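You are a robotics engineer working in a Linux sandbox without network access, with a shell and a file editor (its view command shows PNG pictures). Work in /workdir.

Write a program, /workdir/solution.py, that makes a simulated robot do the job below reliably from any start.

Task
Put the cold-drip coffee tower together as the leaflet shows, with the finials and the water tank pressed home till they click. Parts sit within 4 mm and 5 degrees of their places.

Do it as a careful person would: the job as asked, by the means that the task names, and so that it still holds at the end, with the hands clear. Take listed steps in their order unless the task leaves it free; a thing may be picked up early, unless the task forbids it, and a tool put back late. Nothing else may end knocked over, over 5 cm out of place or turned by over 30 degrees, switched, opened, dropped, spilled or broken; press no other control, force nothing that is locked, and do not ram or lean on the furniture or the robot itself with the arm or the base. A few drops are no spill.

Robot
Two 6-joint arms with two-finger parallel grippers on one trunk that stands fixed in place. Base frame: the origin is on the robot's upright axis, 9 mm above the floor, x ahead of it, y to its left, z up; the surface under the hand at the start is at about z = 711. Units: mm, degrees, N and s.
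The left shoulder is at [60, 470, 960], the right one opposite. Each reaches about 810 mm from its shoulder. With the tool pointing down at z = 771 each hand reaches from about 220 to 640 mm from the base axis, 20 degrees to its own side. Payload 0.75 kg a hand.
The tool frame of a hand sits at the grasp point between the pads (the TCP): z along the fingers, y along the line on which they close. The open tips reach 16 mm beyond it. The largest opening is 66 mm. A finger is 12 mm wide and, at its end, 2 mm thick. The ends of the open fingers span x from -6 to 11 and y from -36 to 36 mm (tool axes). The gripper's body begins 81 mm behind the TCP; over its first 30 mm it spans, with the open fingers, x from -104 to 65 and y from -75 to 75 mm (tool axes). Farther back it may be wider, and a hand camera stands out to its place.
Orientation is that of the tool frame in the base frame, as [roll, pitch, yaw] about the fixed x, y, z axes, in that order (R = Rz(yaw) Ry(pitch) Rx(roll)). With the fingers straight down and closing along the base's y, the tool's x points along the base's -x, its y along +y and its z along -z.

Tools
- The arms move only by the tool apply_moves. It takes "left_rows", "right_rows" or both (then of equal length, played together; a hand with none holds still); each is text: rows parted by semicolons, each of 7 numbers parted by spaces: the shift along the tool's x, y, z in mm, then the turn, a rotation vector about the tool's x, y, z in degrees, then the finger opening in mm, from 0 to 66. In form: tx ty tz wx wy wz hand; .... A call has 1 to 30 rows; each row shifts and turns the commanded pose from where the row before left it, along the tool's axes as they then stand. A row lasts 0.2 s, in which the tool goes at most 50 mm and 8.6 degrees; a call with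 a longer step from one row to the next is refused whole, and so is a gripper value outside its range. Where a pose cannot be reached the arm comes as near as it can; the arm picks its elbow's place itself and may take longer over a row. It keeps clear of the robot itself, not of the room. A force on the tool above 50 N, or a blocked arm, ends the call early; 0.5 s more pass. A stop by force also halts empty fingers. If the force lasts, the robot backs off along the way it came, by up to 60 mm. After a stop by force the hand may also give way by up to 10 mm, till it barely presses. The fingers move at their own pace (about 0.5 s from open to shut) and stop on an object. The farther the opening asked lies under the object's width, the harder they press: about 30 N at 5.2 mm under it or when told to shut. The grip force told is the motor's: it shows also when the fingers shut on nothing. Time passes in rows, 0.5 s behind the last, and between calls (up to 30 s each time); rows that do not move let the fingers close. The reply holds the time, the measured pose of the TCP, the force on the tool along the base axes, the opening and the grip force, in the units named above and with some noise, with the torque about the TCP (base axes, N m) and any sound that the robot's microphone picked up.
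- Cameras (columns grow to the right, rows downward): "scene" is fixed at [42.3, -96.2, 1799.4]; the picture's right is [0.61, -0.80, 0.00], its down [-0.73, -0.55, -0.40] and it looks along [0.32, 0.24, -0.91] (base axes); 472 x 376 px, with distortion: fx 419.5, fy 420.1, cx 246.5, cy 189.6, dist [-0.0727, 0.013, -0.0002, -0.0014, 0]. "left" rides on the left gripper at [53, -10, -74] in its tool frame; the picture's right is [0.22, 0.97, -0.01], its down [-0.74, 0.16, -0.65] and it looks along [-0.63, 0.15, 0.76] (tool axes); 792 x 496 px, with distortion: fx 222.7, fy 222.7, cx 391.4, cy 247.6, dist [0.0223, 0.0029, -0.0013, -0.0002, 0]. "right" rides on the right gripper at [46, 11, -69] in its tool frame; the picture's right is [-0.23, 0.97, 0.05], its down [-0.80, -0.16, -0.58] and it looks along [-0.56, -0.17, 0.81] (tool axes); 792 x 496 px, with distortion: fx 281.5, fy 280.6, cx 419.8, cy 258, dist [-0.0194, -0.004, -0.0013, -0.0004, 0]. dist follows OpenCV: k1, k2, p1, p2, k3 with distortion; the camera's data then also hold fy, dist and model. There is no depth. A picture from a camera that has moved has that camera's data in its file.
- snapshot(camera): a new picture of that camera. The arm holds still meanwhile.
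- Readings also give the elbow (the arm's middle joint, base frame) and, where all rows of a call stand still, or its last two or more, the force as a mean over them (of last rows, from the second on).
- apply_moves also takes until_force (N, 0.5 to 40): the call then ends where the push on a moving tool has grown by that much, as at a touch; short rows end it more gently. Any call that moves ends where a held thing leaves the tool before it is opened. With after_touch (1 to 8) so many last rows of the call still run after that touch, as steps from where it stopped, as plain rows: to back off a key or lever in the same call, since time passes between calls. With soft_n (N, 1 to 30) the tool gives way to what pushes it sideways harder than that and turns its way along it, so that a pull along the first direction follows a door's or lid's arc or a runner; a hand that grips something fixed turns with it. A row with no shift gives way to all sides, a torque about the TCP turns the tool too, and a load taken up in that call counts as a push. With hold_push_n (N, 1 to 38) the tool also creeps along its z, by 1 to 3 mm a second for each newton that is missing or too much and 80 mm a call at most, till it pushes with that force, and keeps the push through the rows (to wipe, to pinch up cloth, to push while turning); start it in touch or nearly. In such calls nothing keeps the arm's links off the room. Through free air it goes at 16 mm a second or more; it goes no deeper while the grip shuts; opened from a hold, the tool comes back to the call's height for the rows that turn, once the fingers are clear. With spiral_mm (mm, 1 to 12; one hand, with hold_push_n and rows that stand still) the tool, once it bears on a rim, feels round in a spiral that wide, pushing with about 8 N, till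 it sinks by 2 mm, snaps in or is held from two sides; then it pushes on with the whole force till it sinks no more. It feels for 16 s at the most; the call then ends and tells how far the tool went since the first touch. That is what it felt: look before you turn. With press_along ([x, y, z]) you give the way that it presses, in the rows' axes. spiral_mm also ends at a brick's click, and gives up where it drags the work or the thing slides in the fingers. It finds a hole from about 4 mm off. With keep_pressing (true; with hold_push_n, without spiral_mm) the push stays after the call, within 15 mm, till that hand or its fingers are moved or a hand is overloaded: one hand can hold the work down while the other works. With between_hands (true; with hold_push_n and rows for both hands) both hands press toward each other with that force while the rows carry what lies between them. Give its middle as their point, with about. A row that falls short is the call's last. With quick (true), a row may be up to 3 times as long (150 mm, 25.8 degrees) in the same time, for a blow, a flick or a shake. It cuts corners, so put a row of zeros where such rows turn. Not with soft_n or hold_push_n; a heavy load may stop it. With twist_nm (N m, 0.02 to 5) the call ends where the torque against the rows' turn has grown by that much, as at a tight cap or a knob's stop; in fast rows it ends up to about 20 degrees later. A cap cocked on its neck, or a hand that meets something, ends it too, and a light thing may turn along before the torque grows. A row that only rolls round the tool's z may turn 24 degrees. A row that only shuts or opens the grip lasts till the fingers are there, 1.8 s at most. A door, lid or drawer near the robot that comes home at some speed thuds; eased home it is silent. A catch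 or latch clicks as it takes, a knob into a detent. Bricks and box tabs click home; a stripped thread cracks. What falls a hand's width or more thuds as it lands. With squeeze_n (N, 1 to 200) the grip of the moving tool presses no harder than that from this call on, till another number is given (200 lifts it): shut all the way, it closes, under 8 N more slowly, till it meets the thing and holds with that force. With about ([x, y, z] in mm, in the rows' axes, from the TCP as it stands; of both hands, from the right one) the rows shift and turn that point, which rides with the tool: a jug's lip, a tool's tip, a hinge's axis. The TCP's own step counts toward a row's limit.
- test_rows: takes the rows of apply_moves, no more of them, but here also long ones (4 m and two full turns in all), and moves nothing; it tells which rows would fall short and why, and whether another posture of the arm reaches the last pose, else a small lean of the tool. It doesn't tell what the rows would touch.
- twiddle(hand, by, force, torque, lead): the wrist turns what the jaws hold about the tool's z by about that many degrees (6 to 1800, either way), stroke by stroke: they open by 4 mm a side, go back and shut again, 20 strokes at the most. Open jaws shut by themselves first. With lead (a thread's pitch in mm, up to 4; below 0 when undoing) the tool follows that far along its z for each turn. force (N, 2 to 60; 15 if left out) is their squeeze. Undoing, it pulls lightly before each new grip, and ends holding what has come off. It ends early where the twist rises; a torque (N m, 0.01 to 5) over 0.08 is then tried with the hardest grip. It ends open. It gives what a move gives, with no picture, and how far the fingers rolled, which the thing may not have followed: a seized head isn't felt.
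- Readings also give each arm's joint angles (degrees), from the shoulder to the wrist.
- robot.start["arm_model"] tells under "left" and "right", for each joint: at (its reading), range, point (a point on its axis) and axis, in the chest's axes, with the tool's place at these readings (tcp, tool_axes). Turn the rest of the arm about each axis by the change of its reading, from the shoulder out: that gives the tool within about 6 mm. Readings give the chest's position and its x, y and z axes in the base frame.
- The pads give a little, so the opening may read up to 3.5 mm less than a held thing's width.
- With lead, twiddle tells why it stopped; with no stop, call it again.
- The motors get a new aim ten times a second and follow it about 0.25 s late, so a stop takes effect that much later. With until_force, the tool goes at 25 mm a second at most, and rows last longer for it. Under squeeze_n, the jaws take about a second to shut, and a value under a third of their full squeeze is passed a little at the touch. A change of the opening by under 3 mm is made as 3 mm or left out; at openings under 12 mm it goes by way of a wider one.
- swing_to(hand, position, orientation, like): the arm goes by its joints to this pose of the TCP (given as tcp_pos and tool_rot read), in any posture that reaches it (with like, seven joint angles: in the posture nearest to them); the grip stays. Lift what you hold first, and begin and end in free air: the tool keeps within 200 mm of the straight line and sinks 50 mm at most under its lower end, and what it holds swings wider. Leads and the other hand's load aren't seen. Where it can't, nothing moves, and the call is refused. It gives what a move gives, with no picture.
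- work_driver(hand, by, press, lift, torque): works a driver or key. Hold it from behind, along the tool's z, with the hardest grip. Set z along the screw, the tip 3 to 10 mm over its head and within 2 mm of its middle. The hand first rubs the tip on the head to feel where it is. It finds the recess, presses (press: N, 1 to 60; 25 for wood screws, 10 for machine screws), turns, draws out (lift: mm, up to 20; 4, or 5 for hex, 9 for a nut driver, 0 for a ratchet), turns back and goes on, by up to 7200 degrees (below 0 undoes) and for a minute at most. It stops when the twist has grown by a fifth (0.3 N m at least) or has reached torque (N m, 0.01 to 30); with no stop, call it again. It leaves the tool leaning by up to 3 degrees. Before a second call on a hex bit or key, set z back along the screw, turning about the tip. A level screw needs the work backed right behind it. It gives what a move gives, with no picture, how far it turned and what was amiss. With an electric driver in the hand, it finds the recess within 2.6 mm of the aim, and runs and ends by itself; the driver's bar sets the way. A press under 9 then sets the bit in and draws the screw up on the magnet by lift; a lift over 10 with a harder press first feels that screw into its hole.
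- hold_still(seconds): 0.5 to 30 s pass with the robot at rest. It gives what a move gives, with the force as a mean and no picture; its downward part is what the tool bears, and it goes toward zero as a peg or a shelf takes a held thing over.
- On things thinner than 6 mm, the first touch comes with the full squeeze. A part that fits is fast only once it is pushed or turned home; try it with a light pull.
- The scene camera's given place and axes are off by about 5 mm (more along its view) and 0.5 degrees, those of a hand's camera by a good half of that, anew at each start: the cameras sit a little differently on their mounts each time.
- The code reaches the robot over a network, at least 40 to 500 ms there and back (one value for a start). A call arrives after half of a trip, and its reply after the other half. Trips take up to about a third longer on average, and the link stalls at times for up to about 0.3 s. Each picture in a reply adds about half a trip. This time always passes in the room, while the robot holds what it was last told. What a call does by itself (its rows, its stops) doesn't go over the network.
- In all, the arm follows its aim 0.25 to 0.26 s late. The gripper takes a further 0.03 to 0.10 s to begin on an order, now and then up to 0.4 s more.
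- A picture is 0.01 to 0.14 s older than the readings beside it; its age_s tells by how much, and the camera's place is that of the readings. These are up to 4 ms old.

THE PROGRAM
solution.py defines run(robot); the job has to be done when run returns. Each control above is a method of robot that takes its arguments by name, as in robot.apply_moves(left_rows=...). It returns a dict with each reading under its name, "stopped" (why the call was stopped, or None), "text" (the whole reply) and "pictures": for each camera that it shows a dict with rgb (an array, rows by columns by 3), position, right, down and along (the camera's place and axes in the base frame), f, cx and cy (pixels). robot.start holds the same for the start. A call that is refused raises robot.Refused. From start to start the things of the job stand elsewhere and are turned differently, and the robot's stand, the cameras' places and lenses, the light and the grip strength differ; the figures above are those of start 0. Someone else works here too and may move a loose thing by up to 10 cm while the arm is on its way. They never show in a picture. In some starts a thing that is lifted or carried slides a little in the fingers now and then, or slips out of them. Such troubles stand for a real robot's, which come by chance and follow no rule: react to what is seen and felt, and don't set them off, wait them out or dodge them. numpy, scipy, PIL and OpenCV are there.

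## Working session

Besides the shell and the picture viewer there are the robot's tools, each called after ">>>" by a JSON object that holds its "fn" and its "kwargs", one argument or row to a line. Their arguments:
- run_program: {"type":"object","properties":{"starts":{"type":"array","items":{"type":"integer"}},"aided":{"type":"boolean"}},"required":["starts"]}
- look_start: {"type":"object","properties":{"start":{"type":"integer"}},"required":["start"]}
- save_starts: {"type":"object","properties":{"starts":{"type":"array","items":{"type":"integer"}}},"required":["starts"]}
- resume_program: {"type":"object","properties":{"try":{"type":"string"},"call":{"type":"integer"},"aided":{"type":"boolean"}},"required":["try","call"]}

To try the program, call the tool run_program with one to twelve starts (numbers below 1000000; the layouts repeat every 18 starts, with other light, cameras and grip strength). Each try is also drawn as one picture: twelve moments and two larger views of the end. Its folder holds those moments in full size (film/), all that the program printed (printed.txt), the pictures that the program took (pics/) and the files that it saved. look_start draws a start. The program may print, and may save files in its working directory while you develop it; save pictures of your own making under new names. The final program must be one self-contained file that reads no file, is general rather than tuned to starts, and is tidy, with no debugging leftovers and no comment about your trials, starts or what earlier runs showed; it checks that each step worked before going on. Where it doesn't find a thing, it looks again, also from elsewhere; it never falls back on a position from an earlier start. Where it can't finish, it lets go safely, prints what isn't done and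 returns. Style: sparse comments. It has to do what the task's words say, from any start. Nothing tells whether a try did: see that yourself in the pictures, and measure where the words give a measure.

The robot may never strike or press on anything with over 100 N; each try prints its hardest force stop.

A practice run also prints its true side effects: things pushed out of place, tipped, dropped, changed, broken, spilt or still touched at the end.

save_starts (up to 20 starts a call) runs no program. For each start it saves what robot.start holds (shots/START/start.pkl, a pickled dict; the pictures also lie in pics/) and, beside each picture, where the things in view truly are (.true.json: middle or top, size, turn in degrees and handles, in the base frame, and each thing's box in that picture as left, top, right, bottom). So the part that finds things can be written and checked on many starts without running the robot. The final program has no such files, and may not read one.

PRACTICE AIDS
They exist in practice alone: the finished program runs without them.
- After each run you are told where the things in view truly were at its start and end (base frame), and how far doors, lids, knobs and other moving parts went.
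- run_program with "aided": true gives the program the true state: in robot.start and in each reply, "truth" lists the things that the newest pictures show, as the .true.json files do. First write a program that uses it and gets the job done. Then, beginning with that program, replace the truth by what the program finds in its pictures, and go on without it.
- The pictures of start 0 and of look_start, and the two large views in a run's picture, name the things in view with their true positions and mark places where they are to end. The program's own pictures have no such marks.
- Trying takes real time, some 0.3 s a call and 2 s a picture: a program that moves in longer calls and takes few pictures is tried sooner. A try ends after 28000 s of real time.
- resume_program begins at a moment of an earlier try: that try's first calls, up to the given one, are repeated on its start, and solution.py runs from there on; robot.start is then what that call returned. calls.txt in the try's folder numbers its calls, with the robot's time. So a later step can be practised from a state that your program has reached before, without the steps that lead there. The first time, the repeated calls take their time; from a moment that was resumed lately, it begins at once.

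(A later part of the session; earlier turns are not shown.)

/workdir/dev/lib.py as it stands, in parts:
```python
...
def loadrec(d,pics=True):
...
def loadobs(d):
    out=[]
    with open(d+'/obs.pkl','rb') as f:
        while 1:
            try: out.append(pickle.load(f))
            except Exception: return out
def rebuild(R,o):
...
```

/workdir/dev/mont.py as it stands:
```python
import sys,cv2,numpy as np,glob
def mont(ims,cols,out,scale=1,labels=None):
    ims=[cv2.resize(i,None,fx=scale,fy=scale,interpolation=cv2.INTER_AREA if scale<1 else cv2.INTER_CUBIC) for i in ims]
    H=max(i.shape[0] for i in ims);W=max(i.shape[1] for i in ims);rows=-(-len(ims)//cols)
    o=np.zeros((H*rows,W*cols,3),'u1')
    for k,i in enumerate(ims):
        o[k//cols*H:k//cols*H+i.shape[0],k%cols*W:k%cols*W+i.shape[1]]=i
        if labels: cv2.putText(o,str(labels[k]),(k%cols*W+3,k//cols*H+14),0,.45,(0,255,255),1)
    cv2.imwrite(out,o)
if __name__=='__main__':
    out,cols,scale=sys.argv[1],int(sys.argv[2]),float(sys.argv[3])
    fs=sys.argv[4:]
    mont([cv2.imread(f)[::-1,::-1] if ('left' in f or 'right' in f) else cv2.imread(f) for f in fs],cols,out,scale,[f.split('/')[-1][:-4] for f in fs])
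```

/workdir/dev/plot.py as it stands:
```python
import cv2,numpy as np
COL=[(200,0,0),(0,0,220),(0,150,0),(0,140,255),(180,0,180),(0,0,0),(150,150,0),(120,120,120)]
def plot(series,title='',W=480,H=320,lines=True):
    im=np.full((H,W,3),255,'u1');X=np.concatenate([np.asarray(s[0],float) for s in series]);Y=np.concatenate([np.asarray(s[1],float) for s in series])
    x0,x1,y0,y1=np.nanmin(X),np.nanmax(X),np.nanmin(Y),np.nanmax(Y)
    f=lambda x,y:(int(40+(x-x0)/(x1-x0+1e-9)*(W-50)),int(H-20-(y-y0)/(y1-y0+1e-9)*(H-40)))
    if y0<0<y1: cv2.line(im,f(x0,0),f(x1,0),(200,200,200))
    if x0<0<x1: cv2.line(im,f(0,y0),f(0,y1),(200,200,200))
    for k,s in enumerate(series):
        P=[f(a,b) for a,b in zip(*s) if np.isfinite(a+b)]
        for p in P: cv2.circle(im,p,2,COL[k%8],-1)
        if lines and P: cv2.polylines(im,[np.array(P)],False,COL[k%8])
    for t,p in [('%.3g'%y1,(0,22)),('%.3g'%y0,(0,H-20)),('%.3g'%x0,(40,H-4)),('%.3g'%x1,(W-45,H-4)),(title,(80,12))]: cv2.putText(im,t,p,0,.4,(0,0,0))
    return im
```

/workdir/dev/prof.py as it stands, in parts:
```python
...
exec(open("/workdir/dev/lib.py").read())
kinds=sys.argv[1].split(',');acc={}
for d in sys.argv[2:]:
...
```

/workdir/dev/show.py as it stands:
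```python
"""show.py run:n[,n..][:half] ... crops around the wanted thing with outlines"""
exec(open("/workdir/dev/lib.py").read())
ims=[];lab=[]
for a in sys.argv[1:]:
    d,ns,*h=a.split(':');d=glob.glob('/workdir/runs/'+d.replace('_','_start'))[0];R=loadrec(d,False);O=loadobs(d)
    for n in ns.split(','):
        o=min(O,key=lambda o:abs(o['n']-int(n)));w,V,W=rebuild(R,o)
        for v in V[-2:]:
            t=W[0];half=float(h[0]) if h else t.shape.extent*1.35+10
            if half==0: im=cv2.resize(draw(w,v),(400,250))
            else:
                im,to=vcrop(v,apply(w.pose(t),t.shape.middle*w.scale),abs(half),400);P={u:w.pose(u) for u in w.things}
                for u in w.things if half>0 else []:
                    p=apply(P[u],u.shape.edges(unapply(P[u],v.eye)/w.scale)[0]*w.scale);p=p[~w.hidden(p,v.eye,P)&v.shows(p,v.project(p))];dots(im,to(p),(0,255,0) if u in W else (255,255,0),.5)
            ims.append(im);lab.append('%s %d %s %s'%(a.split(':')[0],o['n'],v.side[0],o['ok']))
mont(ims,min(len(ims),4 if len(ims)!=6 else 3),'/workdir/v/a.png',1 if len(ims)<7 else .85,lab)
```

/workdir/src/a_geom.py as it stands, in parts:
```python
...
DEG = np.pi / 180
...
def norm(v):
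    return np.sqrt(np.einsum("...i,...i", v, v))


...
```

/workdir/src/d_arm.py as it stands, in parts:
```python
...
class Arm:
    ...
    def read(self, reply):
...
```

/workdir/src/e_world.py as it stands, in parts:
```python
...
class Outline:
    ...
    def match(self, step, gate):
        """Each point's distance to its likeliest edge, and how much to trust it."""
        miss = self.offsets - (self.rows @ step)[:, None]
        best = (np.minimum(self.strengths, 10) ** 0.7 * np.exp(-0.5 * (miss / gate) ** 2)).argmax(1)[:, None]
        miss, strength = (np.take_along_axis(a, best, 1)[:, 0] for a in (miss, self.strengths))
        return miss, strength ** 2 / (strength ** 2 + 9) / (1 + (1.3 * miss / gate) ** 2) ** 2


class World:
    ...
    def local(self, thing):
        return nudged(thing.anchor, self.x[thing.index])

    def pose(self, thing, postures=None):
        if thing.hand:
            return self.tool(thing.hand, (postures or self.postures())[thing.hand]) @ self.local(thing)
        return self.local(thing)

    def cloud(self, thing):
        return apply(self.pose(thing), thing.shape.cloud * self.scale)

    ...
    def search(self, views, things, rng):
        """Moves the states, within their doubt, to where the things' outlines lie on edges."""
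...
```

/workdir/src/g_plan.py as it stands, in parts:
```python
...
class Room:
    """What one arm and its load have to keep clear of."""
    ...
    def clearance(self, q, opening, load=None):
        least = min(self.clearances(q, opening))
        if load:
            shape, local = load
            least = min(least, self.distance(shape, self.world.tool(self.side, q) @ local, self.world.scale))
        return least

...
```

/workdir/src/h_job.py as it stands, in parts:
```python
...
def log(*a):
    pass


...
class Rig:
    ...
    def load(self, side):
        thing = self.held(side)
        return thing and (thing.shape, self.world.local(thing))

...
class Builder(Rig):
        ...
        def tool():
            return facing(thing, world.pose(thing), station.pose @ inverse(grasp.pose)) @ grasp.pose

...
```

View /workdir/v/a.png

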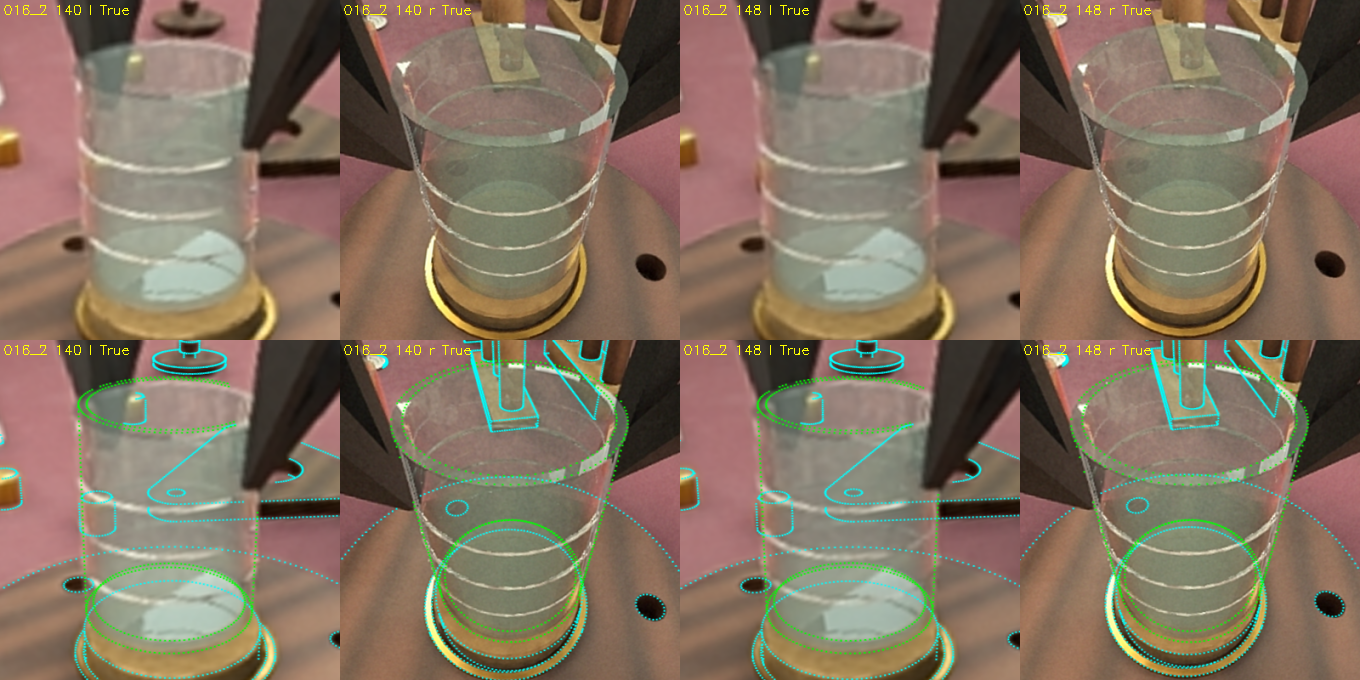

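```bash
cd /workdir/dev; export OMP_NUM_THREADS=1 OPENBLAS_NUM_THREADS=1; python3 - <<'E'
import pickle
# trim the runaway record
out=[];f=open('../runs/016_start9/rec.pkl','rb')
for i in range(695): out.append(pickle.load(f))
f=open('../runs/016_start9/rec.pkl','wb')
for o in out: pickle.dump(o,f)
E
head -1200 ../runs/016_start9/log.txt | grep -v refused > /tmp/l && mv /tmp/l ../runs/016_start9/log.txt
sed -i 's/if k not in kinds or not o\[.ok.\]: continue/cnt[d,k]+=1\n        if k not in kinds or not o["ok"] or cnt[d,k]>9: continue/; s/^kinds=sys.argv/cnt=collections.Counter();kinds=sys.argv/' prof.py; time python3 prof.py "beaker,coaster,long post,short post,finial,spreader,sieve" 016_1 016_2 016_8 016_9 016_0
```

```text
real	1m0.456s
user	0m56.943s
sys	0m2.887s
```

View /workdir/v/a.png

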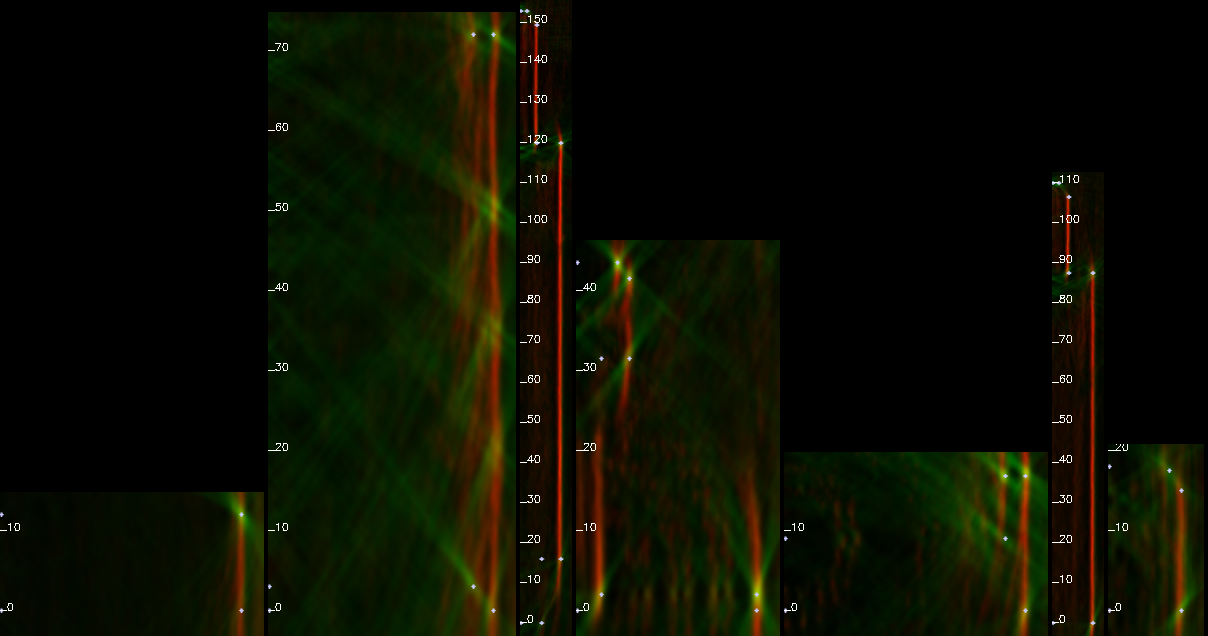

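```bash
cd /workdir/dev; export OMP_NUM_THREADS=1 OPENBLAS_NUM_THREADS=1; python3 show.py 016_8:100,103,109:45 
python3 - <<'E'
exec(open("/workdir/dev/lib.py").read())
import re
for s,n in((1,1159),(9,693)):
    d=f'../runs/016_start{s}';R=loadrec(d,False);O=loadobs(d);o=min(O,key=lambda o:abs(o['n']-n));w,V,W=rebuild(R,o);t=W[0];a=w.arms['right']
    print(s,a.q/DEG,w.tool('right')[:3,3],w.cloud(t).min(0),w.pose(w.things[0])[:3,3],Room(w,'right').clearance(a.q,34,(t.shape,w.local(t))))
    if s==9:
        for r in R[-3:]: print(r[0],r[1])
Z=collections.defaultdict(list);F=[];N=collections.defaultdict(list);Q=collections.defaultdict(list)
for s in (1,8,9,0,2):
    f=[];kind=None
    for l in open(f'../runs/016_start{s}/log.txt'):
        if s==8 and int(l.split('/')[0])>725 or s==0 and int(l.split('/')[0])>200: break
        m=re.match(r'\S+ ([A-Z ]+) (left|right) lean',l)
        if m: kind=m[1]
        v=[np.array(x.split(),float) for x in re.findall(r'\[([-\d. ]+)\]',l)]
        if ' end ' in l: Z[kind].append(v[0][2])
        if 'inch' in l and kind!='BEAKER' and v[0][2]<-4: f.append(np.r_[v[1][2],norm(v[0][:2]),float(l.split('owed ')[1].split()[0])])
        m=re.search(r'near (.*) (\S+) (\S+)$',l)
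        if m: N[m[1]].append(float(m[2]))
        m=re.search(r'obs (.*) (\S+)/(\d+)',l)
        if m: Q[m[1]].append(float(m[2]))
    print(s,np.percentile(f,[2,16,50,84,98],axis=0).T.round(1).tolist())
print({k:np.round(v,1).tolist() for k,v in Z.items()})
print('near',{k:(len(v),np.percentile(v,[0,5,50]).round(2).tolist()) for k,v in N.items()})
print('obs',{k:(np.percentile(v,[0,5,50]).round(2).tolist()) for k,v in Q.items()})
E
```

```text
1 [ 50.74  31.79 107.4    4.19  57.95  15.57] [ 267.89 -198.08  769.71] [ 198.56 -248.33  752.27] [408.06  18.95 718.23] 28.56304321071829
9 [ 47.71  26.82 115.99   5.1   45.49   9.99] [ 278.81 -213.8   764.94] [ 211.23 -261.63  746.22] [398.22  14.21 712.13] 34.10625725049351
snapshot {'camera': 'right'}
swing_to {'hand': 'right', 'position': [273.9687248464446, -216.06398565353322, 1189.6251605535765], 'orientation': [157.26745641538218, 53.49225947004734, -155.49365047137084], 'like': [47.705969759838084, -36.10166899809925, 0.0, 114.27999999999999, 5.097438146061601, 45.289411612382374, 9.99083879921303]}
swing_to {'hand': 'right', 'position': [275.48441725717, -214.54914400647598, 1182.5206255950166], 'orientation': [158.08693760111976, 52.468990915798756, -154.88182521978126], 'like': [47.750047449121105, -35.42826992419976, 0.0, 114.63999999999999, 4.943996410265526, 45.383764486310916, 10.10681560809737]}
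1 [[-1.1, 0.5, 1.1, 1.9, 2.9], [0.1, 0.3, 0.6, 1.0, 2.7], [-2.7, -0.9, 0.4, 1.6, 2.7]]
8 [[-0.3, 0.6, 1.4, 2.1, 7.1], [0.1, 0.3, 0.5, 1.1, 1.9], [-1.6, -0.4, 0.4, 1.4, 3.6]]
9 [[-2.0, 0.2, 1.4, 2.0, 2.4], [0.1, 0.3, 0.7, 1.4, 2.2], [-1.7, -0.6, 0.4, 1.7, 2.9]]
0 [[0.1, 0.5, 1.2, 1.9, 1.9], [0.5, 0.6, 0.7, 1.4, 1.5], [-1.5, -1.4, -0.3, 0.5, 0.9]]
2 [[0.6, 0.6, 1.0, 1.2, 1.5], [0.1, 0.3, 0.4, 1.0, 1.2], [-1.4, -0.9, 0.0, 0.3, 0.7]]
{'COASTER': [-0.7, 0.9, -0.8, -0.3, -0.3], 'BEAKER': [2.1, 2.3, 1.8], 'LONG POST': [0.7, 1.5, 0.2, 1.1, 1.8, 1.0, 0.8, 0.8, 0.5], 'FILTER SHELF': [1.1, 1.6, 1.0], 'CUP': [-0.2, -0.3, 0.1], 'SIEVE': [0.6, 0.5, 0.4], 'SPREADER': [0.3, 0.6, 0.1], 'SHORT POST': [0.4, 0.7, 1.5, 1.1, 0.7, 1.2, 0.5, 0.6, 0.9], 'VALVE SHELF': [2.1], 'FINIAL': [0.3]}
near {'filter shelf': (6, [0.67, 0.68, 0.81]), 'finial': (36, [0.03, 0.17, 0.64]), 'spreader': (9, [0.8, 0.82, 0.89]), 'valve': (18, [0.32, 0.33, 0.62]), 'short post': (58, [0.19, 0.29, 0.61]), 'short rack': (34, [0.21, 0.3, 0.52]), 'long post': (30, [0.49, 0.53, 0.7]), 'stand': (33, [0.05, 0.09, 0.7]), 'long rack': (44, [0.0, 0.17, 0.62]), 'leaflet': (8, [0.27, 0.42, 0.86]), 'tank': (28, [0.19, 0.27, 0.56]), 'cup': (8, [0.46, 0.48, 0.61]), 'valve shelf': (8, [0.41, 0.52, 0.78]), 'lid': (19, [0.44, 0.46, 0.58]), 'sieve': (8, [0.41, 0.47, 0.72])}
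obs {'coaster': [0.22, 0.34, 0.52], 'beaker': [0.2, 0.24, 0.3], 'long post': [0.5, 0.55, 0.64], 'filter shelf': [0.55, 0.56, 0.64], 'cup': [0.31, 0.32, 0.41], 'sieve': [0.5, 0.51, 0.55], 'spreader': [0.52, 0.55, 0.64], 'short post': [0.4, 0.45, 0.63], 'valve shelf': [0.56, 0.57, 0.75], 'finial': [0.27, 0.28, 0.38]}
```

View /workdir/v/a.png

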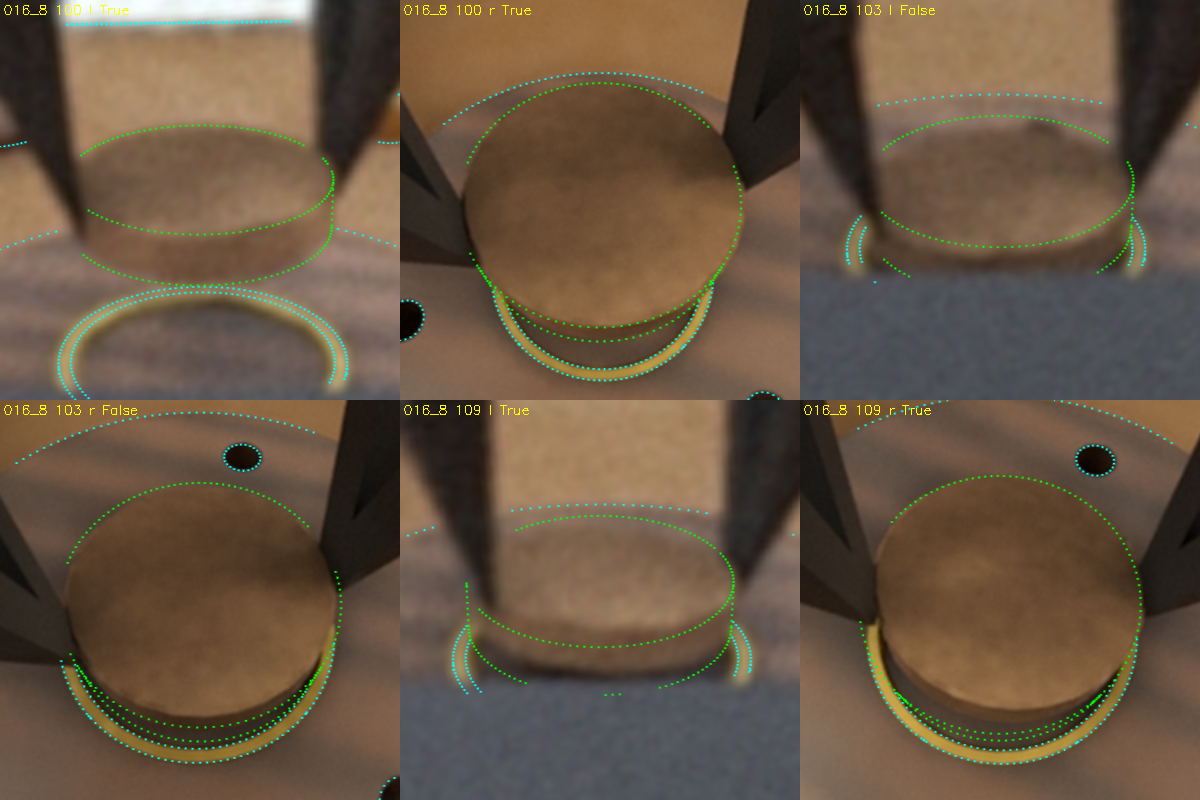

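```bash
cd /workdir/dev; export OMP_NUM_THREADS=1 OPENBLAS_NUM_THREADS=1; awk -F/ '$1>=539 && $1<=548' ../runs/016_start0/log.txt | cut -c1-150; grep -n "STOP\|stopped" ../runs/016_start0/log.txt | cut -c1-200; python3 - <<'E'
exec(open("/workdir/dev/lib.py").read())
for s in (0,1,2,8,9):
    R=loadrec(f'../runs/016_start{s}',False);last={}
    for i,(n,k,r) in enumerate(R):
        for t in r.get('truth',[]):
            if t['name']=='tower base' :
                c=np.array(t['centre'])
                if t['name'] in last and norm(c-last[t['name']])>3: print(s,i,t['name'],last[t['name']],c)
                last[t['name']]=c
    if s==0:
        for i in range(540,548): print(i,R[i][0],R[i][1].get('hand'),R[i][2].get('left_tcp_pos'),R[i][2].get('right_tcp_pos'),R[i][2].get('right_joint angles'),[l for l in R[i][2]['text'].split('\n') if 'heard' in l])
        ims=[cv2.imdecode(p['rgb'],1)[::-1,::-1,::-1] for n in range(533,547) for p in R[n][2]['pictures'].values()]
        mont(ims[:4],2,'../v/a.png',.7)
E
```

```text
539/675       inch [-1.   0.6 -4.1] step 2.4 owed 4.1 [ 4.2 -3.2  0.6] 
540/676   at 7 [ 1.6 -1.   2.6 -0.4 -0.7 -0. ]
541/679     glide [-0.4  0.4 -1.7  0.2  0.2  0.2] [-1.1 -0.2 -3.7] 
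546/679   obs beaker 0.35/547 
546/679   in hand [-0.1 -0.5 -0.1  0.5 -0.  -0.1]
547/686     glide [0.1 0.3 0.3 0.1 0.1 0.1] [ 1.2 -0.8  1.3] 
533:800/1050   swing STOP stopped (left hand): the force on the tool passed its limit at 73 N (the readings are from after the stop); the commanded pose is now the measured one
0 111 tower base [432. 189. 724.] [376. 212. 724.]
0 112 tower base [376. 212. 724.] [357. 220. 724.]
540 apply_moves None [436.4, 180.5, 818.7] [372.6, 80.2, 852.7] [60.6, 40.2, 0.0, 79.8, -1.7, 18.0, -7.0] []
541 apply_moves None [435.2, 182.7, 849.2] [372.6, 80.2, 852.7] [60.6, 40.2, 0.0, 79.8, -1.7, 18.0, -7.0] []
542 swing_to right [435.3, 182.7, 849.2] [325.9, 66.1, 979.7] [69.6, 26.0, 0.0, 78.7, -29.2, 39.8, 37.5] []
543 swing_to right [435.3, 182.7, 849.3] [337.9, 101.9, 850.8] [69.6, 43.0, 0.0, 74.7, -38.9, 29.1, 49.4] []
544 hold_still None [435.3, 182.7, 849.3] [338.0, 102.3, 850.5] [69.6, 43.1, 0.0, 74.7, -39.0, 29.1, 49.5] []
545 snapshot None None None None []
546 snapshot None None None None []
547 apply_moves None [436.6, 180.8, 823.5] [338.0, 102.4, 850.5] [69.6, 43.1, 0.0, 74.7, -39.1, 29.1, 49.5] []
```

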